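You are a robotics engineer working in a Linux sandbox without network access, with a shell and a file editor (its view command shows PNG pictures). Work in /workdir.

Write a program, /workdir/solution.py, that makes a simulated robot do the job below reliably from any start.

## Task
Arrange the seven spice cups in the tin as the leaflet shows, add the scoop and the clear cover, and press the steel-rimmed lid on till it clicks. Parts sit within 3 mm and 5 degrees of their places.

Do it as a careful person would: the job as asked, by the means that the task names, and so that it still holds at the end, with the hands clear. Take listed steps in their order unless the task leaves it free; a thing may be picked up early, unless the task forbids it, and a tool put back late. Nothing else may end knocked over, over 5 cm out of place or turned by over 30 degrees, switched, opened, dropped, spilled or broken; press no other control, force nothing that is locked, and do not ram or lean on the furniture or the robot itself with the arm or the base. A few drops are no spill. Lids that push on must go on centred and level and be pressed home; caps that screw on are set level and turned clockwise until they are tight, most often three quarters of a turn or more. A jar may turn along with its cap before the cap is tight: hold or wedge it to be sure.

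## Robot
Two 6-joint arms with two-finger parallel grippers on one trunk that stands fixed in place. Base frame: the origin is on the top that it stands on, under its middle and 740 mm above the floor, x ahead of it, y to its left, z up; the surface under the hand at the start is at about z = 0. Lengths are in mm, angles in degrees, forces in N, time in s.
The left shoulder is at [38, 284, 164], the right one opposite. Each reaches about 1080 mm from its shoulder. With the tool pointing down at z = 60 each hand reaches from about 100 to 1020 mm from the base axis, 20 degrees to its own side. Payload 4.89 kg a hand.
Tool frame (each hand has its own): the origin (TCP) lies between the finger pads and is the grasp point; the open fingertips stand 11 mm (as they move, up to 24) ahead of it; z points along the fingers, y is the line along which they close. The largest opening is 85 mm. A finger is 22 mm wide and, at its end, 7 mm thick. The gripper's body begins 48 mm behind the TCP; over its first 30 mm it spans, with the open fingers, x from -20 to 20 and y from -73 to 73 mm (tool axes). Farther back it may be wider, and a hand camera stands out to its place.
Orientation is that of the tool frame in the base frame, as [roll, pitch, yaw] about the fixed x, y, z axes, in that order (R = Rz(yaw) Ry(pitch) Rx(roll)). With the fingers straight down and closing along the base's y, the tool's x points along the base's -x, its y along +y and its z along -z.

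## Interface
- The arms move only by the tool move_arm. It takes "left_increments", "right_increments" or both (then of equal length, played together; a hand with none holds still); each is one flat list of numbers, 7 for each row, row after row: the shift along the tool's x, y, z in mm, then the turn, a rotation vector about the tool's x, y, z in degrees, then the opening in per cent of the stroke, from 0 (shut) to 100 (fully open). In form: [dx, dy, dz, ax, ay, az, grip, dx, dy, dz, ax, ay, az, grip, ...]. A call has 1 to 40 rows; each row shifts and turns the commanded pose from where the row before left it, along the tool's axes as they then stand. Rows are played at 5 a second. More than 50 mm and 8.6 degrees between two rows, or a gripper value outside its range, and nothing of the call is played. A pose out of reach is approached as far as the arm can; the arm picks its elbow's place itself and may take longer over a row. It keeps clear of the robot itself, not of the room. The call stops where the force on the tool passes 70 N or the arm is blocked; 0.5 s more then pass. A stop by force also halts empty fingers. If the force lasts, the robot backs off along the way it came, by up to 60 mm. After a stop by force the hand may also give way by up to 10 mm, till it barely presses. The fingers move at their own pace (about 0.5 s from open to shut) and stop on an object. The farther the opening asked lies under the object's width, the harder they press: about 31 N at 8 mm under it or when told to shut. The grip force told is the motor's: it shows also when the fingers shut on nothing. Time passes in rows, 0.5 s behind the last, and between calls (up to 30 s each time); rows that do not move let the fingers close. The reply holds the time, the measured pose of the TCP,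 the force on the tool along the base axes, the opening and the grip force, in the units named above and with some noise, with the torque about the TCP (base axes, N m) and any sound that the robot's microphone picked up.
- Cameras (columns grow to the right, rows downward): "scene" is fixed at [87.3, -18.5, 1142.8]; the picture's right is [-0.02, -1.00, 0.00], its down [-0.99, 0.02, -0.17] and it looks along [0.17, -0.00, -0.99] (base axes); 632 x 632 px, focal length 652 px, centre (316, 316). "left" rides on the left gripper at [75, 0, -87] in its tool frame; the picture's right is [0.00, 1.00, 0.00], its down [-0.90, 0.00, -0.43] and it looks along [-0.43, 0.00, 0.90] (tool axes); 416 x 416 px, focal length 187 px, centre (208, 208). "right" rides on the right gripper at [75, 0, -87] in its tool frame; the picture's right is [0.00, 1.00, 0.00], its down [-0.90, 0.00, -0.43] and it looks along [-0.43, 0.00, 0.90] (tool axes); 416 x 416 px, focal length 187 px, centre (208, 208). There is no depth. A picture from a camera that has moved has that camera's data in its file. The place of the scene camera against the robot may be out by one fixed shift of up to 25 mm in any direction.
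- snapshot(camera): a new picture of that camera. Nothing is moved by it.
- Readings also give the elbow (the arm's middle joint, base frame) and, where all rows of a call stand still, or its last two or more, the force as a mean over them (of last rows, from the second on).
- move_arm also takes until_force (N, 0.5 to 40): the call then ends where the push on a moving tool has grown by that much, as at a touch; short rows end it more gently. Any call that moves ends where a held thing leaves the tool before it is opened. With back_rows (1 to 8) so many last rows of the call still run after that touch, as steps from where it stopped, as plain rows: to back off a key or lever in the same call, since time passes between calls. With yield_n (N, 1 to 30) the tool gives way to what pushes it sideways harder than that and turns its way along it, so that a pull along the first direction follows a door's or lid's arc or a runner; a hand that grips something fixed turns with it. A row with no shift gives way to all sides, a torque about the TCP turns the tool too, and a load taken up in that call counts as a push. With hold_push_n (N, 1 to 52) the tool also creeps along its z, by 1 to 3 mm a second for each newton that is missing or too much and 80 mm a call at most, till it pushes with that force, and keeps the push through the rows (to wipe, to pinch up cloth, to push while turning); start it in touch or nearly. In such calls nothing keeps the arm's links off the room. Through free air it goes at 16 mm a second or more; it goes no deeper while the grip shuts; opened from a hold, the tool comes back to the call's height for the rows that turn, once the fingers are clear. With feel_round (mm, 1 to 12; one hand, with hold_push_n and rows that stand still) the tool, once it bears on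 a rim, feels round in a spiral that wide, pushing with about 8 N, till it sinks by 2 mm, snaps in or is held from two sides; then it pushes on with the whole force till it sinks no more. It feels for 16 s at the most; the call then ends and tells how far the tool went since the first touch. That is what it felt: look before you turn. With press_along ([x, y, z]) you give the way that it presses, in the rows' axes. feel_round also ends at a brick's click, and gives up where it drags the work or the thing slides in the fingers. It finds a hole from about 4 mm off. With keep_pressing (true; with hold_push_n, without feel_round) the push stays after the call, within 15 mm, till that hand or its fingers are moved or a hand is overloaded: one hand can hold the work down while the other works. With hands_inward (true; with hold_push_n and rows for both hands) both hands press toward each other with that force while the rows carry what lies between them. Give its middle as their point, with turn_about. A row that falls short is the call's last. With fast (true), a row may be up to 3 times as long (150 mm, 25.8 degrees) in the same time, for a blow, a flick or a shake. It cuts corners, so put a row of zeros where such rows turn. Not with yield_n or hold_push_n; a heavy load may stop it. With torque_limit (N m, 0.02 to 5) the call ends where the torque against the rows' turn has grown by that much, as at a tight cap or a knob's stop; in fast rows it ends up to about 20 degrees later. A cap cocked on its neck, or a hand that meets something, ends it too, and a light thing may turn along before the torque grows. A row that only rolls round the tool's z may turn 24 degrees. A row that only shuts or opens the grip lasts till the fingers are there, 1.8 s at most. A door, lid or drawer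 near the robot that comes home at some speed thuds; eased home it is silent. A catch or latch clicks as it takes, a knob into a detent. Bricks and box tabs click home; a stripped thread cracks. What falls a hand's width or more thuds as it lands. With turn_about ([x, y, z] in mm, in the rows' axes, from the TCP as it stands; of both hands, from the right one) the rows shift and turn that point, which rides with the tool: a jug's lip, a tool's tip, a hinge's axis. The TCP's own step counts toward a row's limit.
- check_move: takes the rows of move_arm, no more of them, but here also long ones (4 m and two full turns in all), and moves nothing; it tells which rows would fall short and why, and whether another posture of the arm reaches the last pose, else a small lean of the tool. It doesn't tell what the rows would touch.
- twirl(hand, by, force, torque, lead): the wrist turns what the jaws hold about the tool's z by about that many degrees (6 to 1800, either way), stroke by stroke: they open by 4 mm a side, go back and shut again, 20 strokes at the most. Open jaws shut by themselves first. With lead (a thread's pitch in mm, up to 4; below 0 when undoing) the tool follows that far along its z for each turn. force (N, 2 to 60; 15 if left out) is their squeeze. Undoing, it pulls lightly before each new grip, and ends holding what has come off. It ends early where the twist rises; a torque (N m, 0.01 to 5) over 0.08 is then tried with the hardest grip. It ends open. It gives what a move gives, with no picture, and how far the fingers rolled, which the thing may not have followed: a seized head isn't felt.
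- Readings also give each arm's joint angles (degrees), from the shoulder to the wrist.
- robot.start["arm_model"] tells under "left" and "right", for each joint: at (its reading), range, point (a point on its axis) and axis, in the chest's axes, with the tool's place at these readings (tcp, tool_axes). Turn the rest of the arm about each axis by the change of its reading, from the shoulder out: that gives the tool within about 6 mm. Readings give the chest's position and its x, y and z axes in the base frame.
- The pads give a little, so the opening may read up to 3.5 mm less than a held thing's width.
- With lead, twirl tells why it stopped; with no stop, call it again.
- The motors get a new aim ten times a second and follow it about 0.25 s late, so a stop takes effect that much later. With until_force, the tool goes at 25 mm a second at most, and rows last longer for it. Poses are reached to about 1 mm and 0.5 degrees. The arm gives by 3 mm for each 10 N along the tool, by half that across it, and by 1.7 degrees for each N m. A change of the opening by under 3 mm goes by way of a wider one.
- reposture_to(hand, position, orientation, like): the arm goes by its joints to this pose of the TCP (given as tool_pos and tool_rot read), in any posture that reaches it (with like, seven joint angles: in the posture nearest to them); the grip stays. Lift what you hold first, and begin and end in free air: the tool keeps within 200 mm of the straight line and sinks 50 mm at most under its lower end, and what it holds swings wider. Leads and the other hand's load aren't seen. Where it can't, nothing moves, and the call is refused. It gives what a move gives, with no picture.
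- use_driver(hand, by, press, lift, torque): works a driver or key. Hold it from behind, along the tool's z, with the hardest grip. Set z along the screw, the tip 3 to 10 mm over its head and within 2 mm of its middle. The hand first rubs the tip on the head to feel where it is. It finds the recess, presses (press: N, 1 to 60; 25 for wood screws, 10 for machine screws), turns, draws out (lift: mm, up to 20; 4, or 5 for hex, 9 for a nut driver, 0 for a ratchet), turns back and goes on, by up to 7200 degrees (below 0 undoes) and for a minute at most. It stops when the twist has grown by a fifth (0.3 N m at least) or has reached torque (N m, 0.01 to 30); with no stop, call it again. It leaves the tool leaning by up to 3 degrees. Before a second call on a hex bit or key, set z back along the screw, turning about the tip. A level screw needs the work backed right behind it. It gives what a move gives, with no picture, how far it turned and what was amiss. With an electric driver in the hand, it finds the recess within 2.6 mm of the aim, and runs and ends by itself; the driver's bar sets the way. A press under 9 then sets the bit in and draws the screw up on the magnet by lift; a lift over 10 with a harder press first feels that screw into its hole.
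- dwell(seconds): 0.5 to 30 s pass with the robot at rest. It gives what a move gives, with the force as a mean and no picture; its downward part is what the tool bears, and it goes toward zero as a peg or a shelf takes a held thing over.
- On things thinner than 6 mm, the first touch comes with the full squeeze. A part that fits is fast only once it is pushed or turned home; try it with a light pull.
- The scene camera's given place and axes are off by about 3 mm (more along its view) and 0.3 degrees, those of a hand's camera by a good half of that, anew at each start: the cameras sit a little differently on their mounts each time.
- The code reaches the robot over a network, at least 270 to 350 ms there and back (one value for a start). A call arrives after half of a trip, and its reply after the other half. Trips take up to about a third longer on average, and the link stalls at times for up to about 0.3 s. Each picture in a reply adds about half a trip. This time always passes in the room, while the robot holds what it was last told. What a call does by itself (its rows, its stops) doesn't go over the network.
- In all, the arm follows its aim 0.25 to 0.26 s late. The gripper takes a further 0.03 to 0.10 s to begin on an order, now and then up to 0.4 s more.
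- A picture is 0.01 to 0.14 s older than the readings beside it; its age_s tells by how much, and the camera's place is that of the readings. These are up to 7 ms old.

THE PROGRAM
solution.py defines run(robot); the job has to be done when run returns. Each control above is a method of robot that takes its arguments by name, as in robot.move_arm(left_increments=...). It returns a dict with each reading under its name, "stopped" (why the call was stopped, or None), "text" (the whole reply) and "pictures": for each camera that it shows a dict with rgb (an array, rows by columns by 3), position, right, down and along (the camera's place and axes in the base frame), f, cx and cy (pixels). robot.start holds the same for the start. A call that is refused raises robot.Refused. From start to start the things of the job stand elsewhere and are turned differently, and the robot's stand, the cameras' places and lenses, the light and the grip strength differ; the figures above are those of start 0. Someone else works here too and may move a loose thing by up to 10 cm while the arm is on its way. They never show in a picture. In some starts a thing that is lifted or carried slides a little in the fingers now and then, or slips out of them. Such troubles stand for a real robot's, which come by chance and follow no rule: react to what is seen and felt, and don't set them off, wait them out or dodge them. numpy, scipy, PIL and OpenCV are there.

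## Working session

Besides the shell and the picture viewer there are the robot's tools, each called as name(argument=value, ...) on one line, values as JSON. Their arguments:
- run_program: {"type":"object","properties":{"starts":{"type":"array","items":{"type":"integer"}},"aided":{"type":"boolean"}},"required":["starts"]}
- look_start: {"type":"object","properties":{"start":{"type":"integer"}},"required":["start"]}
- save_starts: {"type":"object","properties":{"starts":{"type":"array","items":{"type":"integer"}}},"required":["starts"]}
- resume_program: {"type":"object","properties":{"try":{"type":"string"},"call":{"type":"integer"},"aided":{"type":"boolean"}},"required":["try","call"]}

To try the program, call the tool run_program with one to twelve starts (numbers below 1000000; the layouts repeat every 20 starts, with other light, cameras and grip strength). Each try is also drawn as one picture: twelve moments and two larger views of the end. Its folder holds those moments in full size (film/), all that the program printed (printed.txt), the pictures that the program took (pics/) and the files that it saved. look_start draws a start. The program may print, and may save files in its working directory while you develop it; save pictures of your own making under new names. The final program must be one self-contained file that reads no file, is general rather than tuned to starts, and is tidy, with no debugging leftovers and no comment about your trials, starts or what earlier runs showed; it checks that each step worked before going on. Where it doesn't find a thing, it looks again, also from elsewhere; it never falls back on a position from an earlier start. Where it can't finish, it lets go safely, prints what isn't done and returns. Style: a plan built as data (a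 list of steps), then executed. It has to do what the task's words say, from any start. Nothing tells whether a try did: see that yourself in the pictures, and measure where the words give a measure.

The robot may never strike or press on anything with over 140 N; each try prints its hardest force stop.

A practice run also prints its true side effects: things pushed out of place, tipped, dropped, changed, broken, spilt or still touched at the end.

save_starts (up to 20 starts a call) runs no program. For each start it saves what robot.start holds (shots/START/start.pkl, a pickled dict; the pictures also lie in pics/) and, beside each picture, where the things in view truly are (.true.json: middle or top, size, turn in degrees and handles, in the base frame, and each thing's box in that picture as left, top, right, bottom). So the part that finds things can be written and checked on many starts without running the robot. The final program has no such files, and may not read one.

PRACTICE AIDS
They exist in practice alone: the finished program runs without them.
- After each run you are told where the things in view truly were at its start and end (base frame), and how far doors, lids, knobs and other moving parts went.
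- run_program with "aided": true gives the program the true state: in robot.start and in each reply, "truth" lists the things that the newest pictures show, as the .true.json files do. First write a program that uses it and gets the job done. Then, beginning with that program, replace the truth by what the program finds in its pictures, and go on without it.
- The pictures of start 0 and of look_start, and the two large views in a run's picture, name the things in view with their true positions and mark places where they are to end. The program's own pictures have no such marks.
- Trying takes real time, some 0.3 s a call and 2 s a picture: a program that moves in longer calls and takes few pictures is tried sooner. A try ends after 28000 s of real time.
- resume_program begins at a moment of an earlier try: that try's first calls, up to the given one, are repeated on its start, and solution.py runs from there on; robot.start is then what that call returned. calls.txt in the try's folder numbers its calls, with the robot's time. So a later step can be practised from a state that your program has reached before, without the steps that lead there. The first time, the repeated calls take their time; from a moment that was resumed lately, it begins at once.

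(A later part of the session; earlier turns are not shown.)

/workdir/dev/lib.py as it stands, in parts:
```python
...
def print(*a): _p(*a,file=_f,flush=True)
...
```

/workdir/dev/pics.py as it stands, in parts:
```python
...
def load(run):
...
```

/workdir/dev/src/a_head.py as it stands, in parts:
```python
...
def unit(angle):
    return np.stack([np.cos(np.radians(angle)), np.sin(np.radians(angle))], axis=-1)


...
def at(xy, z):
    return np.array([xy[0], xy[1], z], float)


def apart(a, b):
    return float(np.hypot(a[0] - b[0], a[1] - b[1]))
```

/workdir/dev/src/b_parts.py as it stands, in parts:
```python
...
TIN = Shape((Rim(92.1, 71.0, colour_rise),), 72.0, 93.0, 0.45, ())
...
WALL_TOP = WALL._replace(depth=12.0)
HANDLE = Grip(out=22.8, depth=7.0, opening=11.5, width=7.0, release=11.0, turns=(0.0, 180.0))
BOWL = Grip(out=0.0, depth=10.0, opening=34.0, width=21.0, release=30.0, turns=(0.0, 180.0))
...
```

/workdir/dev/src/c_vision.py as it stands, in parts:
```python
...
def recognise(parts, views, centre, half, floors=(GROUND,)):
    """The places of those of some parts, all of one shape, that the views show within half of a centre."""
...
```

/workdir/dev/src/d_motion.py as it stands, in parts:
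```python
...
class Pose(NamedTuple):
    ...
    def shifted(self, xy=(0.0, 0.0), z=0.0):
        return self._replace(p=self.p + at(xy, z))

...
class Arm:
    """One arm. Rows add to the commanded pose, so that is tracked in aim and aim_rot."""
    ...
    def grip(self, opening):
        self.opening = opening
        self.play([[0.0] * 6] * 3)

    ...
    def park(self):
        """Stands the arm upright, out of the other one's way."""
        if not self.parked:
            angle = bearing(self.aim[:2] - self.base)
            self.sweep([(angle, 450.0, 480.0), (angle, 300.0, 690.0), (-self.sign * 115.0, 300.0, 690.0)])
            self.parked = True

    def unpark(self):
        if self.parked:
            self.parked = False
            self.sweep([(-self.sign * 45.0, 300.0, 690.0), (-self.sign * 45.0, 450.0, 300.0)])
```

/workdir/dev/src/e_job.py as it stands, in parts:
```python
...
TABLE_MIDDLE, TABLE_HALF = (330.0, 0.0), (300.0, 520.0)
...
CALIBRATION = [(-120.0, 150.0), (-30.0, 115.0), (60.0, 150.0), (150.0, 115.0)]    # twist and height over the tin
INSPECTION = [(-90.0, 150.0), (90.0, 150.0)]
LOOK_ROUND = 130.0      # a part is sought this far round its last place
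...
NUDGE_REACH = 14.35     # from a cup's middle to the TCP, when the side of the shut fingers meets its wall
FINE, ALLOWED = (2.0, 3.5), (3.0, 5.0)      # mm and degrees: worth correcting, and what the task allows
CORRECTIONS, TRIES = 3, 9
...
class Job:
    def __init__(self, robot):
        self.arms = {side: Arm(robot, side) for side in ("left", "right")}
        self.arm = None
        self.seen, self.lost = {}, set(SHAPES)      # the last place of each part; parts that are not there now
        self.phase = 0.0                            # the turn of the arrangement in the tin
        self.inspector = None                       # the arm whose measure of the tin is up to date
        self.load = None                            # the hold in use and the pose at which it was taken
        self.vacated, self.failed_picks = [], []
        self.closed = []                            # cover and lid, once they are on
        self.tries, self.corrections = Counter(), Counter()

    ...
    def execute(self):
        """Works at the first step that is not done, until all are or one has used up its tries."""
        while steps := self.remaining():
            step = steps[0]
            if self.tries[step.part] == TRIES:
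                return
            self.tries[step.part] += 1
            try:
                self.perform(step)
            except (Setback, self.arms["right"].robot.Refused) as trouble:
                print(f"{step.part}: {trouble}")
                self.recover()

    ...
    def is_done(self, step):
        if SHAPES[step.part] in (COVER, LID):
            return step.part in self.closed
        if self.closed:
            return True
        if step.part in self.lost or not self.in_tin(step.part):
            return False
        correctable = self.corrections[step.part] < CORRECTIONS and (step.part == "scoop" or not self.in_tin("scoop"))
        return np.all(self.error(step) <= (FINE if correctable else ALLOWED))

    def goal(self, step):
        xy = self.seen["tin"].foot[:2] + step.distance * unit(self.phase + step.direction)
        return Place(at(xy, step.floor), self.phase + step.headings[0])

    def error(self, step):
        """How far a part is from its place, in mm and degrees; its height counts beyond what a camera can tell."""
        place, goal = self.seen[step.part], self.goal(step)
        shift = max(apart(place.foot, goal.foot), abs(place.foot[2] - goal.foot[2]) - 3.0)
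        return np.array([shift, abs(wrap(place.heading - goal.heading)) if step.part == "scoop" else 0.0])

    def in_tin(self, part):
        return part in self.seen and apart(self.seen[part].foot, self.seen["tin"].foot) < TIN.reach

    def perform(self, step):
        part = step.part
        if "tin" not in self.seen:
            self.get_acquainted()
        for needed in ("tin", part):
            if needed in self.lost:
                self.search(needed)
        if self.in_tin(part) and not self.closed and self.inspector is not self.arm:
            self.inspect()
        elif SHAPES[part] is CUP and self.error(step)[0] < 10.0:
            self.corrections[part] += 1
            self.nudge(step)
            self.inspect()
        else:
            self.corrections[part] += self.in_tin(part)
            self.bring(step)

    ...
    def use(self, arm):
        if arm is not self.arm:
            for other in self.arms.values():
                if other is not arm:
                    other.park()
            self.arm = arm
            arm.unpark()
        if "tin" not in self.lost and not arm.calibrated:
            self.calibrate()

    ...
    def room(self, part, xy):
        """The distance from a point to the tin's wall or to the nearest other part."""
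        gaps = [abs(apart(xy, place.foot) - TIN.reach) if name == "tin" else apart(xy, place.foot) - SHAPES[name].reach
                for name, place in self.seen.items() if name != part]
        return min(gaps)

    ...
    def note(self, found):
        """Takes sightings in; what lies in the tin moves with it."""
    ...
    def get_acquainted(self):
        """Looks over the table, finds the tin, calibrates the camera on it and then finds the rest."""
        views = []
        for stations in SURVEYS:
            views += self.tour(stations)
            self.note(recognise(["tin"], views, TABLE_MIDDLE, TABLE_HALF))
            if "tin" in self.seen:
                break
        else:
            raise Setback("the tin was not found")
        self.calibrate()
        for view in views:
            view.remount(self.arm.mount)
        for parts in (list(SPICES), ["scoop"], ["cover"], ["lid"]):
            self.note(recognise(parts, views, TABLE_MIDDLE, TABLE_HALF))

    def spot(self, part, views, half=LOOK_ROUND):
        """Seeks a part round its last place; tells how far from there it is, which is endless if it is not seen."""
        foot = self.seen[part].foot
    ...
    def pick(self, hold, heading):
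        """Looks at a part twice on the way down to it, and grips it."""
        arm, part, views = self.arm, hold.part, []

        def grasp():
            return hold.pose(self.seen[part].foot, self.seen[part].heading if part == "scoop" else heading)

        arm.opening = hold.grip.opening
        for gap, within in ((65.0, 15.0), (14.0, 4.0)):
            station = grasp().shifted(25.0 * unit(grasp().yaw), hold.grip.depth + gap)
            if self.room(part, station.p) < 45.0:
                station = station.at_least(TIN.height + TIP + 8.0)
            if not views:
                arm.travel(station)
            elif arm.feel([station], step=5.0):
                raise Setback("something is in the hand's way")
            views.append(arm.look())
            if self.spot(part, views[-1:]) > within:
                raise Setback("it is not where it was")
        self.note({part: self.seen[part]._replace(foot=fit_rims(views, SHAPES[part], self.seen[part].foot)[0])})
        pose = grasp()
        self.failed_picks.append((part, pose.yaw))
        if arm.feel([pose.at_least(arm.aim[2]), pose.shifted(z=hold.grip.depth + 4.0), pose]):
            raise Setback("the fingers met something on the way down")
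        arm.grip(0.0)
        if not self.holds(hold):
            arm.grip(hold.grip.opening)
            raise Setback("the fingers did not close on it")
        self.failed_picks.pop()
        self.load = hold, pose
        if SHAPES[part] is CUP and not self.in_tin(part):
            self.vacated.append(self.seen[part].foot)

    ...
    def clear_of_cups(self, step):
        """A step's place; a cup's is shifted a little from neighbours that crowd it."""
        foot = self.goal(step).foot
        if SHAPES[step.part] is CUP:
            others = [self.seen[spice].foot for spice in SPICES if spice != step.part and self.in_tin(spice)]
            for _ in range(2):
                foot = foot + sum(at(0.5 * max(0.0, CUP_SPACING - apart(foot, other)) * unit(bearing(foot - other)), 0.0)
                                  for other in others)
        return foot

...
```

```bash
_TN={'tin':'round spice tin','scoop':'spice scoop','cover':'clear inner cover','lid':'steel-rimmed lid',**{s:s+' cup' for s in SPICES}}
def _log(*a): print(*a,file=_LOG,flush=True)
def _true(part):
    t=_S['truth'].get(_TN[part])
    if not t: return None
    c=np.r_[t['centre'][:2],t['foot_top_z'][0]]
    if part=='scoop': c[:2]-=12*unit(t['yaw'])
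    return c
def _wrap(cls,name,after=None,before=None):
    f=getattr(cls,name)
    def g(self,*a,**k):
        if before: before(self,*a,**k)
        r=f(self,*a,**k)
        if after: after(self,r,*a,**k)
        return r
    setattr(cls,name,g)
def _moved(arm,ok,rows,**opt):
    r=arm.reply; ex=[f'{k}={r[k]}' for k in r if k not in arm.robot.start and 'joints allow' not in k and 'stop' not in k and 'mean' not in k]
    _log('  m',r['clock'],arm.side[0],len(rows),{k:v for k,v in opt.items() if k!='press_along'} or '',arm.pos,round(bearing(arm.rot[:,1])-90,1),'w',arm.width,'F',r[arm.side+'_ft_force'],(r['stopped'] or '')[:130].replace('the force on the tool changed by as much as was asked; the commanded pose now lies on the row','TOUCH'),*ex)
_wrap(Arm,'play',_moved)
def _look(arm):
    r=arm.robot.snapshot(camera=arm.side); pic=r['pictures'][arm.side]; p=dict(pic); f=_sys._getframe(1); tag=[]
    while f:
        if f.f_code.co_name not in('g','run','execute','perform','_run') and f.f_globals is globals(): tag.append(f.f_code.co_name)
        f=f.f_back
    p.update(tag=' '.join(tag[:2]+[_S.get('part','')]),side=arm.side,pos=arm.pos,rot=arm.rot,width=arm.width,mount=arm.mount,clock=arm.reply['clock'],truth={t['name']:t for t in r.get('truth',[])})
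    for n,t in p['truth'].items():
        o=_S['truth'].get(n)
        if o and 'cloth' not in n and (np.abs(np.subtract(o['centre'],t['centre'])).max()>1.5 or abs(o.get('tilt',0)-t.get('tilt',0))>1): _log('    T',n,t['centre'],t.get('yaw'),t.get('tilt'))
    _S['truth'].update(p['truth']); p['rgb']=cv2.imencode('.png',p['rgb'])[1].tobytes()
    with open(f"pics{_S['n']//80}.pk",'ab') as fh: _pk.dump(p,fh)
    _log('  pic',_S['n'],p['tag']); _S['n']+=1
    return View(pic,arm.width,arm.mount)
Arm.look=_look
_wrap(Arm,'can_follow',lambda arm,ok,poses: ok or _log('  cannot',arm.side,poses[-1]))
def _noted(job,r,found):
    for k,v in found.items():
        t=_true(k); _log('    see',k,v.foot,v.heading if k=='scoop' else '','' if t is None else f'err {v.foot-t}')
_wrap(Job,'note',_noted)
def _perf(job,step): _S['part']=step.part; _log('STEP',step.part,job.tries[step.part])
_wrap(Job,'perform',before=_perf)
_wrap(Job,'choose',lambda job,r,*a: _log('  choice',job.arm.side,r and (r[0].turn,r[0].lean,r[1],r[2])))
_wrap(Job,'calibrate',lambda job,r: _log('  mount',job.arm.side,job.arm.mount.round(2).tolist()))
_wrap(Job,'last_look',lambda job,r,hold,target: _log('  target',r.p,'shift',r.p-target.p))
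_wrap(Job,'seat',lambda job,r,hold,target: _log('  seated',hold.part,job.arm.pos-target.p))
_wrap(Job,'nudge',before=lambda job,step: (print('nudge',step.part,job.error(step)[0].round(1)),_log('NUDGE',step.part)))
_wrap(Job,'recover',before=lambda job: _log('SETBACK',_sys.exc_info()[1]))
def _insp(job,r):
    _log('  ERR',round(job.phase,1),*[f"{s.part[:4]} {(job.seen[s.part].foot-job.goal(s).foot)}"+(f' {job.error(s)[1]}' if s.part=='scoop' else '')+('LOST' if s.part in job.lost else '') for s in PLAN[:8] if job.in_tin(s.part)])
_wrap(Job,'inspect',_insp)
_fit=fit_rims
def fit_rims(views,shape,foot):
    r=_fit(views,shape,foot)
    if r[1]<.3: _log('    low share',shape.reach,round(r[1],2),len(views))
    return r
_rec=recognise; _mis=spice_misfits; _circ=EdgeMap.circles
def recognise(parts,views,centre,half,floors=(GROUND,)):
    _S['c']=[]; r=_rec(parts,views,centre,half,floors); out=[]
    for k in parts:
        if k not in r: out.append(f'{k} MISSING'); continue
        s=max([s for s,xy in _S['c'] if apart(xy,r[k].foot)<6]+[0]); o=f'{k[:4]} {s:.2f}'
        if k in SPICES:
            m=_mis(views,r[k].foot); i=list(SPICES).index(k); o+=f' {m[i]:.1f}/{np.delete(m,i).min():.1f}'
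        if k=='scoop': o+=f" h{EdgeMap(views,r[k].foot,45,r[k].foot[2]+15.3,.7).handle(r[k].foot)[0]:.2f}"
        out.append(o)
    rest=max([s for s,xy in _S['c'] if all(apart(xy,v.foot)>=6 for v in r.values())]+[0])
    _log('    rec',len(views),' | '.join(out),f'rest {rest:.2f}'); return r
def _c(self,shape,count): r=_circ(self,shape,count); _S.setdefault('c',[]).extend(r); return r
EdgeMap.circles=_c
_run=run
def run(robot):
    try: _run(robot)
    finally: _log('END cpu',_time.process_time()-_S['t0'])
E
cat > build.sh <<'E'
#!/bin/bash
cd /workdir/dev; cat src/[a-e]_*.py > final.py
if [ "$1" = final ]; then cp final.py ../solution.py; else cat final.py tail.py $1 > ../solution.py; fi
python3 -m pyflakes final.py 2>/dev/null; python3 -m py_compile ../solution.py && wc -l final.py
E
chmod +x build.sh; ./build.sh
```

```text
962 final.py
```

```bash
cd /workdir/dev/src; cat > ../rep.py <<'E'
def rep(fn,*pairs):
    s=open('/workdir/dev/'+fn).read()
    for a,b in zip(pairs[::2],pairs[1::2]):
        assert s.count(a)==1,(s.count(a),a)
        s=s.replace(a,b)
    open('/workdir/dev/'+fn,'w').write(s)
E
cd ..; python3 - <<'E'
from rep import rep
rep('src/e_job.py',
'''        self.arms = {side: Arm(robot, side) for side in ("left", "right")}
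        self.arm = None
''','''        self.robot = robot
        self.arms = {side: Arm(robot, side) for side in ("left", "right")}
        self.arm, self.acquainted = self.arms["right"], False
''',
'self.arms["right"].robot.Refused','self.robot.Refused',
'''        if "tin" not in self.seen:
            self.get_acquainted()''','''        if not self.acquainted:
            self.get_acquainted()''',
'''            self.note(recognise(parts, views, TABLE_MIDDLE, TABLE_HALF))

    def spot''','''            self.note(recognise(parts, views, TABLE_MIDDLE, TABLE_HALF))
        self.acquainted = True

    def spot''',
'''            if "tin" in self.seen:
                break
        else:''','''            if "tin" not in self.lost:
                break
        else:''',
'''        if arm is not self.arm:
            for other in self.arms.values():
                if other is not arm:
                    other.park()
            self.arm = arm
            arm.unpark()
''','''        for other in self.arms.values():
            if other is not arm:
                other.park()
        self.arm = arm
        arm.unpark()
''',
'if self.room(part, station.p) < 45.0:','if abs(apart(station.p, self.seen["tin"].foot) - TIN.reach) < 45.0:',
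'        arm.opening = hold.grip.opening\n','        opening = arm.opening = hold.grip.release if self.in_tin(part) else hold.grip.opening\n',
'            arm.grip(hold.grip.opening)\n','            arm.grip(opening)\n',
'''        """A step's place; a cup's is shifted a little from neighbours that crowd it."""
        foot = self.goal(step).foot
''','''        """A step's place, shifted a little away from the walls of cups that crowd it."""
        foot = self.goal(step).foot
        if step.part == "scoop":
            foot = foot + at(0.4 * (self.seen["salt"].foot - self.seen["tin"].foot), 0.0)
''')
rep('src/b_parts.py','out=22.8, depth=7.0, opening=11.5','out=22.0, depth=7.0, opening=18.0')
E
./build.sh
```

```text
965 final.py
```

run_program(starts=[0,16], aided=true)

```text
start 0: the program ran to its end; ended at 790 s after 398 calls; force stops 0; side effects: none; picture: runs/019_start0/film.png
truly, at the start (base frame, mm): round spice tin middle [335.0, -88.0, 36.0], turned -3.0 degrees; salt cup middle [449.0, 76.0, 25.0], turned 90.0 degrees; turmeric cup middle [153.0, 104.0, 21.0], turned 135.0 degrees; mustard seed cup middle [449.0, 254.0, 25.0], turned 90.0 degrees; chilli cup middle [271.0, 76.0, 25.0], turned 90.0 degrees; fennel cup middle [343.0, 169.0, 25.0], turned 38.0 degrees; cumin cup middle [449.0, 165.0, 25.0], turned 90.0 degrees; sesame cup middle [360.0, 254.0, 25.0], turned 90.0 degrees; spice scoop middle [168.0, 290.0, 8.0], turned -73.0 degrees; clear inner cover middle [289.0, -355.0, 15.0], turned 87.0 degrees; steel-rimmed lid middle [497.0, -367.0, 23.0], turned 87.0 degrees; spice tin leaflet middle [635.0, 33.0, 133.0], turned -89.0 degrees; square blue tray middle [360.0, 165.0, 7.0], turned -90.0 degrees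; long maroon tray middle [397.0, -361.0, 7.0], turned -93.0 degrees; yellow dishcloth middle [490.0, 456.0, 18.0]
truly, at the end (base frame, mm): round spice tin middle [336.0, -90.0, 36.0], turned -2.0 degrees; salt cup middle [335.0, -91.0, 25.0], turned 77.0 degrees; turmeric cup middle [336.0, -151.0, 25.0], turned 149.0 degrees; mustard seed cup middle [388.0, -120.0, 25.0], turned 7.0 degrees; chilli cup middle [388.0, -59.0, 25.0], turned 67.0 degrees; fennel cup middle [336.0, -29.0, 25.0], turned 76.0 degrees; cumin cup middle [283.0, -59.0, 25.0], turned 6.0 degrees; sesame cup middle [284.0, -120.0, 25.0], turned 49.0 degrees; spice scoop middle [334.0, -90.0, 36.0], turned -92.0 degrees; clear inner cover middle [337.0, -90.0, 57.0], turned 87.0 degrees; steel-rimmed lid middle [336.0, -90.0, 79.0], turned 131.0 degrees; spice tin leaflet middle [635.0, 33.0, 133.0], turned -89.0 degrees; square blue tray middle [360.0, 165.0, 7.0], turned -90.0 degrees; long maroon tray middle [397.0, -361.0, 7.0], turned -93.0 degrees
nudge fennel 2.5
The tin is filled and its lid has clicked home.

start 16: the program ran to its end; ended at 893 s after 447 calls; force stops 0; side effects: none; picture: runs/019_start16/film.png
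truly, at the start (base frame, mm): round spice tin middle [324.0, 58.0, 36.0], turned -95.0 degrees; salt cup middle [399.0, 226.0, 25.0], turned 90.0 degrees; turmeric cup middle [221.0, 315.0, 25.0], turned 90.0 degrees; mustard seed cup middle [399.0, 404.0, 25.0], turned 90.0 degrees; chilli cup middle [221.0, 226.0, 25.0], turned 90.0 degrees; fennel cup middle [163.0, 116.0, 21.0], turned 95.0 degrees; cumin cup middle [399.0, 315.0, 25.0], turned 90.0 degrees; sesame cup middle [310.0, 404.0, 25.0], turned 90.0 degrees; spice scoop middle [62.0, 273.0, 8.0], turned 105.0 degrees; clear inner cover middle [237.0, -177.0, 15.0], turned 90.0 degrees; steel-rimmed lid middle [445.0, -178.0, 23.0], turned 90.0 degrees; spice tin leaflet middle [579.0, 216.0, 133.0], turned -88.0 degrees; yellow dishcloth middle [440.0, 606.0, 18.0]; long maroon tray middle [345.0, -177.0, 7.0], turned -90.0 degrees; square blue tray middle [310.0, 315.0, 7.0], turned -90.0 degrees; red checked cloth middle [252.0, 620.0, 24.0]
truly, at the end (base frame, mm): round spice tin middle [326.0, 57.0, 36.0], turned -93.0 degrees; salt cup middle [325.0, 55.0, 25.0], turned 93.0 degrees; turmeric cup middle [324.0, -4.0, 25.0], turned 108.0 degrees; mustard seed cup middle [378.0, 28.0, 25.0], turned 37.0 degrees; chilli cup middle [376.0, 87.0, 25.0], turned 53.0 degrees; fennel cup middle [325.0, 117.0, 25.0], turned 39.0 degrees; cumin cup middle [273.0, 87.0, 25.0], turned 6.0 degrees; sesame cup middle [274.0, 27.0, 25.0], turned -114.0 degrees; spice scoop middle [325.0, 56.0, 36.0], turned -89.0 degrees; clear inner cover middle [325.0, 57.0, 57.0], turned 119.0 degrees; steel-rimmed lid middle [326.0, 57.0, 79.0], turned 134.0 degrees; spice tin leaflet middle [579.0, 216.0, 133.0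], turned -88.0 degrees; long maroon tray middle [345.0, -177.0, 7.0], turned -90.0 degrees; square blue tray middle [310.0, 315.0, 7.0], turned -90.0 degrees
scoop: stopped in row 6 (right hand): the held thing left the tool
The tin is filled and its lid has clicked home.
```

View /workdir/runs/019_start16/film.png

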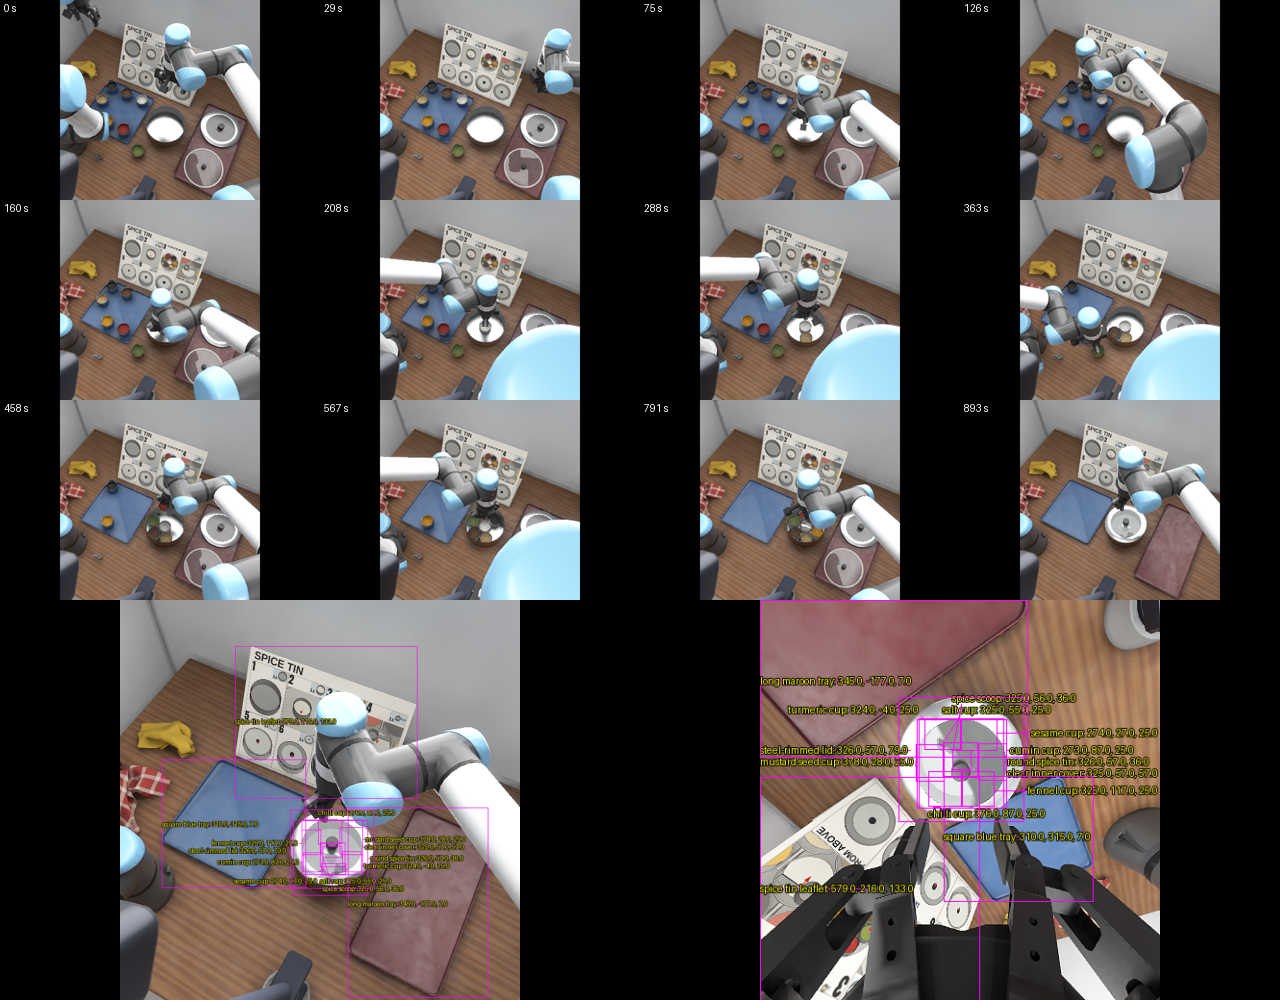

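```bash
cd /workdir; grep -v "^  m\|  pic\|see tin" runs/019_start16/log.txt | cut -c1-210 | awk '/STEP salt/,/STEP sesame/; /STEP turm/,0' | grep -v "rec 1 tin"; python3 - <<'E'
import pickle
L=pickle.load(open('/workdir/dev/layouts.pk','rb')); print([(k,L[k]['round spice tin']['yaw'],L[k]['spice tin leaflet']['yaw']) for k in L])
E
```

```text
STEP salt 1
    low share 93.0 0.22 11
    rec 11 tin 0.74 rest 0.00
    low share 29.0 0.26 11
    low share 29.0 0.22 11
    low share 29.0 0.2 11
    low share 29.0 0.26 11
    rec 11 salt 0.78 1.5/7.1 | sesa 0.78 1.6/4.7 | cumi 0.72 1.6/2.9 | fenn 0.74 2.2/6.5 | chil 0.85 1.0/13.7 | must 0.66 1.6/5.0 | turm 0.88 2.6/6.9 rest 0.43
    see salt [397.9 225.4   4.7]  err [-1.1 -0.6  0.7]
    see sesame [308.9 404.    3.3]  err [-1.1 -0.  -0.7]
    see cumin [397.5 314.5   3.6]  err [-1.5 -0.5 -0.4]
    see fennel [162.8 115.   -0.2]  err [-0.2 -1.  -0.2]
    see chilli [220.4 225.4   3.1]  err [-0.6 -0.6 -0.9]
    see mustard seed [397.8 404.    2.6]  err [-1.2 -0.  -1.4]
    see turmeric [220.  314.5   2.9]  err [-1.  -0.5 -1.1]
    low share 35.0 0.17 11
    rec 11 scoo 0.68 h0.80 rest 0.45
    see scoop [ 64.5 260.5  -0.9] 105.5 err [-0.6 -0.9 -0.9]
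    low share 88.0 0.3 11
    rec 11 cove 0.82 rest 0.00
    see cover [ 236.1 -177.4    4.5]  err [-0.9 -0.4  0.5]
    low share 97.0 0.19 11
    rec 11 lid 0.79 rest 0.00
    see lid [ 444.2 -178.8    4.1]  err [-0.8 -0.8  0.1]
  ERR 0.0
  choice right (-90.0, 0.0, 150, np.float64(150.0))
    rec 1 salt 0.75 1.5/7.0 rest 0.47
    see salt [399.8 226.1   2.1]  err [ 0.8  0.1 -1.9]
    rec 1 salt 0.67 1.3/6.9 rest 0.30
    see salt [399.1 226.1   3.4]  err [ 0.1  0.1 -0.6]
    see salt [399.6 226.    2.6]  err [ 0.6  0.  -1.4]
    T salt cup [322.0, 58.0, 111.0] 90.0 0
  target [300.8  70.3  54. ] shift [0. 0. 0.]
  seated salt [-0.9  0.9 -1.5]
    T salt cup [323.0, 58.0, 25.0] 90.0 0
    rec 2 salt 0.72 1.6/7.0 rest 0.29
    see salt [323.5  58.9   5.6]  err [0.5 0.9 1.6]
  ERR 0.0 salt [0.  1.6 1.6]
STEP sesame 1
STEP turmeric 1
    rec 2 salt 0.78 1.6/7.2 | sesa 0.75 1.6/4.7 | cumi 0.67 1.7/3.1 | fenn 0.72 1.7/6.4 | chil 0.77 1.6/13.0 | must 0.69 1.4/5.2 rest 0.40
    see salt [321.3  57.4   5. ]  err [-0.7 -1.6  1. ]
    see sesame [271.1  28.9   4.7]  err [ 0.1 -0.1  0.7]
    see cumin [271.3  90.1   3.2]  err [-0.7  0.1 -0.8]
    see fennel [323.5 118.8   3.3]  err [-0.5 -0.2 -0.7]
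    see chilli [374.1  87.    3.1]  err [-0.9 -1.  -0.9]
    see mustard seed [373.9  28.7   3.9]  err [-1.1 -0.3 -0.1]
  ERR 0.0 salt [-1.  -1.1  1. ] sesa [0.7 0.3 0.7] cumi [ 0.9  1.6 -0.8] fenn [ 1.2  0.3 -0.7] chil [-0.2 -1.5 -0.9] must [-0.4  0.1 -0.1]
  choice right (90.0, 0.0, 330, np.float64(-15.0))
    rec 1 turm 0.80 1.9/7.6 rest 0.32
    see turmeric [220.2 314.2   3.2]  err [-0.8 -0.8 -0.8]
    rec 1 turm 0.76 1.2/7.6 rest 0.27
    see turmeric [220.2 314.3   3.5]  err [-0.8 -0.7 -0.5]
    see turmeric [220.2 314.2   3.4]  err [-0.8 -0.8 -0.6]
    T turmeric cup [324.0, -2.0, 107.0] 107.0 0
  target [347.8  -8.7  58. ] shift [0. 0. 0.]
  seated turmeric [ 0.1  0.4 -0.7]
    T round spice tin [326.0, 57.0, 36.0] -93.0 0
    T salt cup [324.0, 57.0, 25.0] 91.0 0
    T turmeric cup [324.0, -2.0, 25.0] 108.0 0
    T mustard seed cup [378.0, 28.0, 25.0] 37.0 0
    T fennel cup [325.0, 117.0, 25.0] 39.0 0
    T cumin cup [273.0, 87.0, 25.0] 6.0 0
    T sesame cup [274.0, 27.0, 25.0] -114.0 0
    rec 2 salt 0.79 1.4/6.8 | sesa 0.74 1.7/4.7 | cumi 0.66 1.8/3.0 | fenn 0.68 1.8/6.4 | chil 0.78 1.6/13.1 | must 0.68 1.5/5.0 | turm 0.82 1.8/7.4 rest 0.26
    see salt [323.3  57.    4.3]  err [-0.7 -0.   0.3]
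    see sesame [273.3  26.2   4.2]  err [-0.7 -0.8  0.2]
    see cumin [272.9  86.8   2.1]  err [-0.1 -0.2 -1.9]
    see fennel [324.4 116.7   3.6]  err [-0.6 -0.3 -0.4]
    see chilli [376.   86.2   2.8]  err [ 0.  -0.8 -1.2]
    see mustard seed [377.1  27.8   2.6]  err [-0.9 -0.2 -1.4]
    see turmeric [323.8  -2.7   3.4]  err [-0.2 -0.7 -0.6]
  ERR 0.0 salt [-1.8  0.6  0.3] sesa [ 0.2 -0.2  0.2] cumi [-0.1  0.5 -1.9] fenn [-0.6  0.4 -0.4] chil [-1.  -0.2 -1.2] must [ 0.1  1.5 -1.4] turm [-1.2  0.9 -0.6]
STEP scoop 1
  cannot right Pose(p=array([ 58.6, 281.7,  29.1]), yaw=np.float64(105.5), lean=0.0)
  cannot right Pose(p=array([ 58.6, 281.7,  29.1]), yaw=np.float64(285.5), lean=0.0)
  choice right None
  choice right (0.0, 0.0, np.float64(105.5), 0.0)
    rec 1 scoo 0.77 h0.70 rest 0.29
    see scoop [ 64.6 260.5   1. ] 105.0 err [-0.5 -0.9  1. ]
    rec 1 scoo 0.76 h0.70 rest 0.27
    see scoop [ 64.7 260.1   1.4] 103.5 err [-0.4 -1.3  1.4]
    see scoop [ 64.6 260.4   1. ] 103.5 err [-0.5 -1.   1. ]
SETBACK stopped in row 6 (right hand): the held thing left the tool
STEP scoop 2
    T spice scoop [83.0, 193.0, 8.0] -80.0 0
    rec 3 scoo 0.68 h0.83 rest 0.33
    see scoop [ 80.  204.1  -0.7] 280.5 err [-1.  -0.7 -0.7]
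    rec 2 salt 0.77 1.5/6.9 | sesa 0.74 1.6/4.7 | cumi 0.66 1.6/3.1 | fenn 0.72 1.6/6.5 | chil 0.79 1.8/13.1 | must 0.66 1.8/4.7 | turm 0.81 2.0/7.4 rest 0.27
    see salt [323.2  57.7   5.3]  err [-0.8  0.7  1.3]
    see sesame [273.4  26.2   4.4]  err [-0.6 -0.8  0.4]
    see cumin [273.1  86.9   2.2]  err [ 0.1 -0.1 -1.8]
    see fennel [324.8 116.6   3.9]  err [-0.2 -0.4 -0.1]
    see chilli [376.   86.2   3.1]  err [-0.  -0.8 -0.9]
    see mustard seed [377.2  27.8   2.8]  err [-0.8 -0.2 -1.2]
    see turmeric [324.   -2.6   3.7]  err [-0.  -0.6 -0.3]
  ERR 0.0 salt [-2.   1.5  1.3] sesa [ 0.2 -0.   0.4] cumi [-0.1  0.6 -1.8] fenn [-0.4  0.3 -0.1] chil [-1.1 -0.1 -0.9] must [ 0.1  1.5 -1.2] turm [-1.2  1.1 -0.3]
  choice right (180.0, 0.0, np.float64(280.5), np.float64(-90.0))
    rec 1 scoo 0.72 h0.75 rest 0.27
    see scoop [ 79.9 204.2   0.1] 283.5 err [-1.  -0.6  0.1]
    low share 35.0 0.2 1
    rec 1 scoo 0.44 h0.73 rest 0.29
    see scoop [ 80.2 203.2   2.4] 280.5 err [-0.7 -1.6  2.4]
    see scoop [ 80.  204.2   0.2] 280.5 err [-1.  -0.6  0.2]
    T spice scoop [324.0, 59.0, 94.0] -90.0 0
  target [324.4  46.9  61. ] shift [0. 0. 0.]
  seated scoop [0.2 0.1 1. ]
    T salt cup [325.0, 54.0, 25.0] 93.0 0
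    T turmeric cup [324.0, -4.0, 25.0] 108.0 0
    T spice scoop [325.0, 56.0, 36.0] -89.0 0
    rec 2 salt 0.69 1.2/6.8 | sesa 0.75 1.5/4.8 | cumi 0.68 1.6/3.2 | fenn 0.72 1.5/6.4 | chil 0.76 1.8/13.1 | must 0.65 1.8/4.6 | turm 0.80 1.9/7.4 rest 0.27
    see salt [324.6  54.3   4.7]  err [-0.4  0.3  0.7]
    see sesame [273.1  26.5   4.5]  err [-0.9 -0.5  0.5]
    see cumin [272.8  87.4   3.2]  err [-0.2  0.4 -0.8]
    see fennel [324.3 116.2   5. ]  err [-0.7 -0.8  1. ]
    see chilli [375.8  86.4   3.3]  err [-0.2 -0.6 -0.7]
    see mustard seed [377.   28.3   1.9]  err [-1.   0.3 -2.1]
    see turmeric [324.   -4.3   3.8]  err [ 0.  -0.3 -0.2]
    rec 2 scoo 0.69 h0.64 rest 0.41
    see scoop [324.5  67.2  28.1] 269.0 err [-0.3 -0.8  0.1]
  ERR 0.0 salt [-0.4 -2.2  0.7] sesa [0.  0.  0.5] cumi [-0.2  0.9 -0.8] fenn [-0.7 -0.3  1. ] chil [-1.2 -0.1 -0.7] must [-0.   1.8 -2.1] turm [-1.  -0.8 -0.2] scoo [-0.6 -1.3  0.1] 1.0
STEP cover 1
  choice right (0.0, 0.0, 30, np.float64(60.0))
    rec 1 cove 0.69 rest 0.00
    see cover [ 236.4 -177.     4. ]  err [-0.6 -0.  -0. ]
    rec 1 cove 0.68 rest 0.00
    see cover [ 236.5 -176.9    4. ]  err [-0.5  0.1 -0. ]
    see cover [ 236.5 -176.9    4. ]  err [-0.5  0.1 -0. ]
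    T clear inner cover [324.0, 57.0, 100.0] 119.0 0
  target [325.2  56.9  76.5] shift [ 0.2  0.5 -0.5]
  seated cover [-0.1 -0.2 -0. ]
STEP lid 1
    T clear inner cover [325.0, 57.0, 57.0] 119.0 0
  ERR 0.0 salt [-0.4 -2.2  0.7] sesa [0.  0.  0.5] cumi [-0.2  0.9 -0.8] fenn [-0.7 -0.3  1. ] chil [-1.2 -0.1 -0.7] must [-0.   1.8 -2.1] turm [-1.  -0.8 -0.2] scoo [-0.6 -1.3  0.1] 1.0
  choice right (0.0, 0.0, 15, np.float64(60.0))
    rec 1 lid 0.72 rest 0.00
    see lid [ 444.1 -178.5    4.4]  err [-0.9 -0.5  0.4]
    rec 1 lid 0.68 rest 0.00
    see lid [ 443.9 -178.8    3.8]  err [-1.1 -0.8 -0.2]
    see lid [ 444.  -178.7    4. ]  err [-1.  -0.7 -0. ]
    T steel-rimmed lid [325.0, 56.0, 106.0] 134.0 0
  target [325.9  57.  109.1] shift [0.7 0.9 0.1]
  seated lid [ 0.3  0.3 -0.2]
END cpu 86.75764713
[(0, -3.0, -89.0), (1, -98.0, -90.0), (2, -93.0, -91.0), (3, -173.0, -90.0), (4, -95.0, -91.0), (5, -92.0, -90.0), (6, 4.0, -91.0), (7, -88.0, -97.0), (8, -93.0, -89.0), (9, -90.0, -97.0), (10, -88.0, -89.0), (11, -92.0, -89.0), (12, 79.0, -93.0), (13, -95.0, -87.0), (14, 167.0, -91.0), (15, 82.0, -87.0), (16, -95.0, -88.0), (17, 102.0, -89.0), (18, -6.0, -91.0), (19, -93.0, -94.0)]
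```

```bash
cd /workdir; grep -A14 "T turmeric cup \[324.0, -2.0, 107" runs/019_start16/log.txt | grep "^  m" | cut -c1-150; grep -B8 "SETBACK" runs/019_start16/log.txt | cut -c1-150;  grep -B14 "seated scoop" runs/019_start16/log.txt | grep "^  m"| cut -c1-150; grep -A4 "seated scoop" runs/019_start16/log.txt | cut -c1-150; grep "ERR\|NUDGE\|seated\|T round" runs/019_start0/log.txt | cut -c1-220
```

```text
  m 633.0 r 1 {'until_force': 3.0} [349.2  -8.1 138.8] 75.1 w 4.9 F [-0.4, 0.2, -0.5] 
  m 636.2 r 12 {'until_force': 3.0} [349.   -9.3 109.7] 75.0 w 4.9 F [0.3, 1.3, -0.1] 
  m 638.6 r 8 {'until_force': 3.0} [348.5  -8.7  90.1] 75.1 w 4.9 F [0.4, 0.3, -0.9] 
  m 640.8 r 7 {'until_force': 3.0} [347.4  -8.9  72.9] 75.1 w 4.9 F [-0.6, 0.4, -0.3] 
  m 642.7 r 5 {'until_force': 3.0} [347.8  -8.2  62.6] 75.1 w 4.9 F [0.6, -0.5, -0.9] 
  m 644.3 r 5 {'until_force': 3.0} [347.9  -8.3  57.3] 75.1 w 4.9 F [-0.1, -0.7, 0.7] stopped in row 4 (right hand): TOUCH's lin
  m 645.8 r 3  [347.9  -8.3  57.2] 75.1 w 9.9 F [0.7, 0.3, -0.2] 
  m 647.8 r 6  [348.   -7.9  77.3] 75.1 w 9.9 F [1.5, -0.2, 0.0] 
  m 650.0 r 7  [347.4  -8.6 150.3] 75.1 w 9.9 F [0.4, -0.2, 0.5] 
  m 678.4 r 9 {'until_force': 4.0} [ 64.1 260.4 103.1] -256.0 w 34.2 F [-0.2, 0.1, 0.0] 
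  m 682.4 r 16 {'until_force': 4.0} [ 63.9 260.7  56.7] -256.0 w 34.2 F [0.3, 0.7, -0.4] 
  m 684.6 r 7 {'until_force': 4.0} [ 64.  260.6  37.2] -256.0 w 34.2 F [1.8, 0.0, -1.0] 
  m 686.3 r 3  [ 64.  260.6  37.7] -256.0 w 22.2 F [-0.2, 0.4, 0.7] 
  m 688.1 r 5  [ 63.9 260.4  56.8] -256.0 w 22.2 F [0.1, 0.7, -0.2] 
  m 690.1 r 6  [ 64.3 259.4 121.5] -256.0 w 22.2 F [0.3, 0.8, -0.9] 
  m 691.1 r 1  [ 63.8 260.4 117.9] -256.5 w 22.2 F [0.8, -0.1, -0.2] 
  m 693.4 r 24  [118.6 249.8 116.8] 84.9 w 0.0 F [-0.3, 0.8, 0.7] stopped in row 6 (right hand): the held thing left the tool; the commanded pose is n
SETBACK stopped in row 6 (right hand): the held thing left the tool
  m 753.9 r 5  [ 83.8 181.7  53.5] -259.4 w 7.0 F [-0.7, -0.7, 0.8] 
  m 756.0 r 6  [ 83.3 182.3 121. ] -259.4 w 7.0 F [-1.0, 0.3, -0.2] 
  m 759.5 r 12  [323.8  48.  120. ] -269.6 w 7.0 F [0.1, 0.1, 0.0] 
  m 761.7 r 1 {'until_force': 3.0} [323.8  48.  119.9] -269.6 w 7.0 F [0.3, 0.0, -0.2] 
  m 763.1 r 3 {'until_force': 3.0} [324.3  47.1 112.6] -269.6 w 7.0 F [1.0, -1.0, -1.0] 
  m 765.5 r 8 {'until_force': 3.0} [323.7  45.8  93.4] -269.6 w 7.0 F [0.1, 0.0, 0.5] 
  m 767.8 r 7 {'until_force': 3.0} [325.   46.7  76.9] -269.6 w 7.0 F [-1.2, -0.1, -0.4] 
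  m 769.6 r 5 {'until_force': 3.0} [324.5  46.9  66.4] -269.6 w 7.0 F [1.0, -0.2, 0.5] 
  m 771.2 r 5 {'until_force': 3.0} [324.6  47.   62. ] -269.6 w 7.0 F [0.1, 0.2, 1.1] stopped in row 4 (right hand): TOUCH's lin
  seated scoop [0.2 0.1 1. ]
  m 773.0 r 3  [324.6  47.   61.9] 89.9 w 10.9 F [0.3, 0.7, 0.1] 
  m 774.9 r 5  [324.9  47.2  81.7] 89.9 w 10.9 F [0.4, 0.7, -0.2] 
  m 776.9 r 6  [323.9  46.6 150.1] 89.9 w 10.9 F [0.1, -0.1, 0.8] 
  m 779.9 r 8  [324.8  56.4 149.3] -222.5 w 0.0 F [-0.5, 0.1, 0.4] 
  ERR 0.0
  seated salt [ 0.5 -0.   2.2]
  ERR 0.0 salt [-1.3 -1.2  1.4]
  seated sesame [0.6 0.3 0. ]
  ERR 0.0 salt [1.3 0.4 1.2] sesa [0.2 0.4 0.8]
  seated cumin [ 0.2  0.8 -0.2]
  ERR 0.0 salt [1.1 0.2 2.4] sesa [-0.4  0.2  0.1] cumi [-0.4  1.5 -0.9]
  seated fennel [-0.5  0.6 -0.6]
  ERR 0.0 salt [0.8 0.4 1.7] sesa [-0.4  0.2  0.2] cumi [-0.7  1.3 -0.8] fenn [-1.1 -0.3  0.5]
  seated chilli [ 0.6 -0.2 -0.4]
  ERR 0.0 salt [ 0.1 -1.   1.8] sesa [-0.3  0.2  0.4] cumi [-0.8  1.3 -1. ] fenn [-1.4  0.3 -0.5] chil [ 0.4 -0.2 -0.3]
  seated mustard seed [ 0.5 -0.2 -0.2]
  ERR 0.0 salt [-0.4 -1.1  1.3] sesa [-0.1  0.3  0.5] cumi [-0.7  1.2 -0.9] fenn [-1.6  0.1 -0.2] chil [ 0.3 -0.4 -0.2] must [-0.4 -1.  -0.9]
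  seated turmeric [ 0.3 -0.6 -0.7]
  ERR 0.0 salt [-0.5 -0.3  0.5] sesa [-0.2 -0.1  0.4] cumi [-1.   0.5 -0.8] fenn [-2.5  0.1 -0.3] chil [-0.2  0.5 -0.3] must [-0.3 -0.2 -0.6] turm [-0.6 -1.  -0.6]
NUDGE fennel
  ERR 0.0 salt [-0.5 -0.1  0.4] sesa [-0.2 -0.2  0.3] cumi [-1.   0.5 -0.7] fenn [-0.   0.6 -0.5] chil [-0.2  0.6 -0.2] must [-0.4 -0.2 -0.3] turm [-0.6 -1.  -0.6]
  seated scoop [-0.1 -0.1  2.1]
  ERR 0.0 salt [-1.  -1.   0.3] sesa [-0.1 -0.1  0.4] cumi [-0.8  0.5 -0.8] fenn [-0.1  0.2 -0. ] chil [-0.1  0.5 -0.2] must [-0.3 -0.2 -0.5] turm [-0.6 -1.1 -0.8] scoo [-1.5  0.3 -0.3] 0.5
  ERR 0.0 salt [-1.1 -1.2  0.2] sesa [-0.3 -0.4 -0.1] cumi [-0.9  0.4 -0.4] fenn [-0.2  0.3 -0.2] chil [-0.3  0.1  0.6] must [-0.1  0.2 -0.8] turm [-0.7 -0.7  0.1] scoo [-1.6  0.2 -0.2] 3.5
  seated cover [ 1.  -0.4  0.5]
  ERR 0.0 salt [-1.1 -1.2  0.2] sesa [-0.3 -0.4 -0.1] cumi [-0.9  0.4 -0.4] fenn [-0.2  0.3 -0.2] chil [-0.3  0.1  0.6] must [-0.1  0.2 -0.8] turm [-0.7 -0.7  0.1] scoo [-1.6  0.2 -0.2] 3.5
  seated lid [0.2 0.4 1.6]
```

```bash
cd /workdir/dev; python3 - <<'E'
from rep import rep
rep('src/e_job.py',
'INSPECTION = [(-90.0, 150.0), (90.0, 150.0)]','INSPECTION = [(-135.0, 150.0), (-45.0, 150.0), (45.0, 150.0), (135.0, 150.0)]',
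'station = grasp().shifted(25.0 * unit(grasp().yaw), hold.grip.depth + gap)',
'station = grasp().shifted(stand_off * unit(grasp().yaw), hold.grip.depth + gap)',
'''        for gap, within in ((65.0''','''        stand_off = 25.0 + hold.grip.out * (hold.turn == 180.0)     # keeps the fingers from hiding the part
        for gap, within in ((65.0''',
'''        if self.closed:
            return True
''','''        if self.closed or step.part == "salt" and self.in_tin("scoop"):
            return True
''',
'''        correctable = self.corrections[step.part] < CORRECTIONS and (step.part == "scoop" or not self.in_tin("scoop"))
        return np.all(self.error(step) <= (FINE if correctable else ALLOWED))''',
'''        return np.all(self.error(step) <= (FINE if self.corrections[step.part] < CORRECTIONS else ALLOWED))''',
'FINE, ALLOWED = (2.0, 3.5), (3.0, 5.0)','FINE, ALLOWED = (2.0, 4.5), (3.0, 5.0)')
E
./build.sh
```

```text
965 final.py
```

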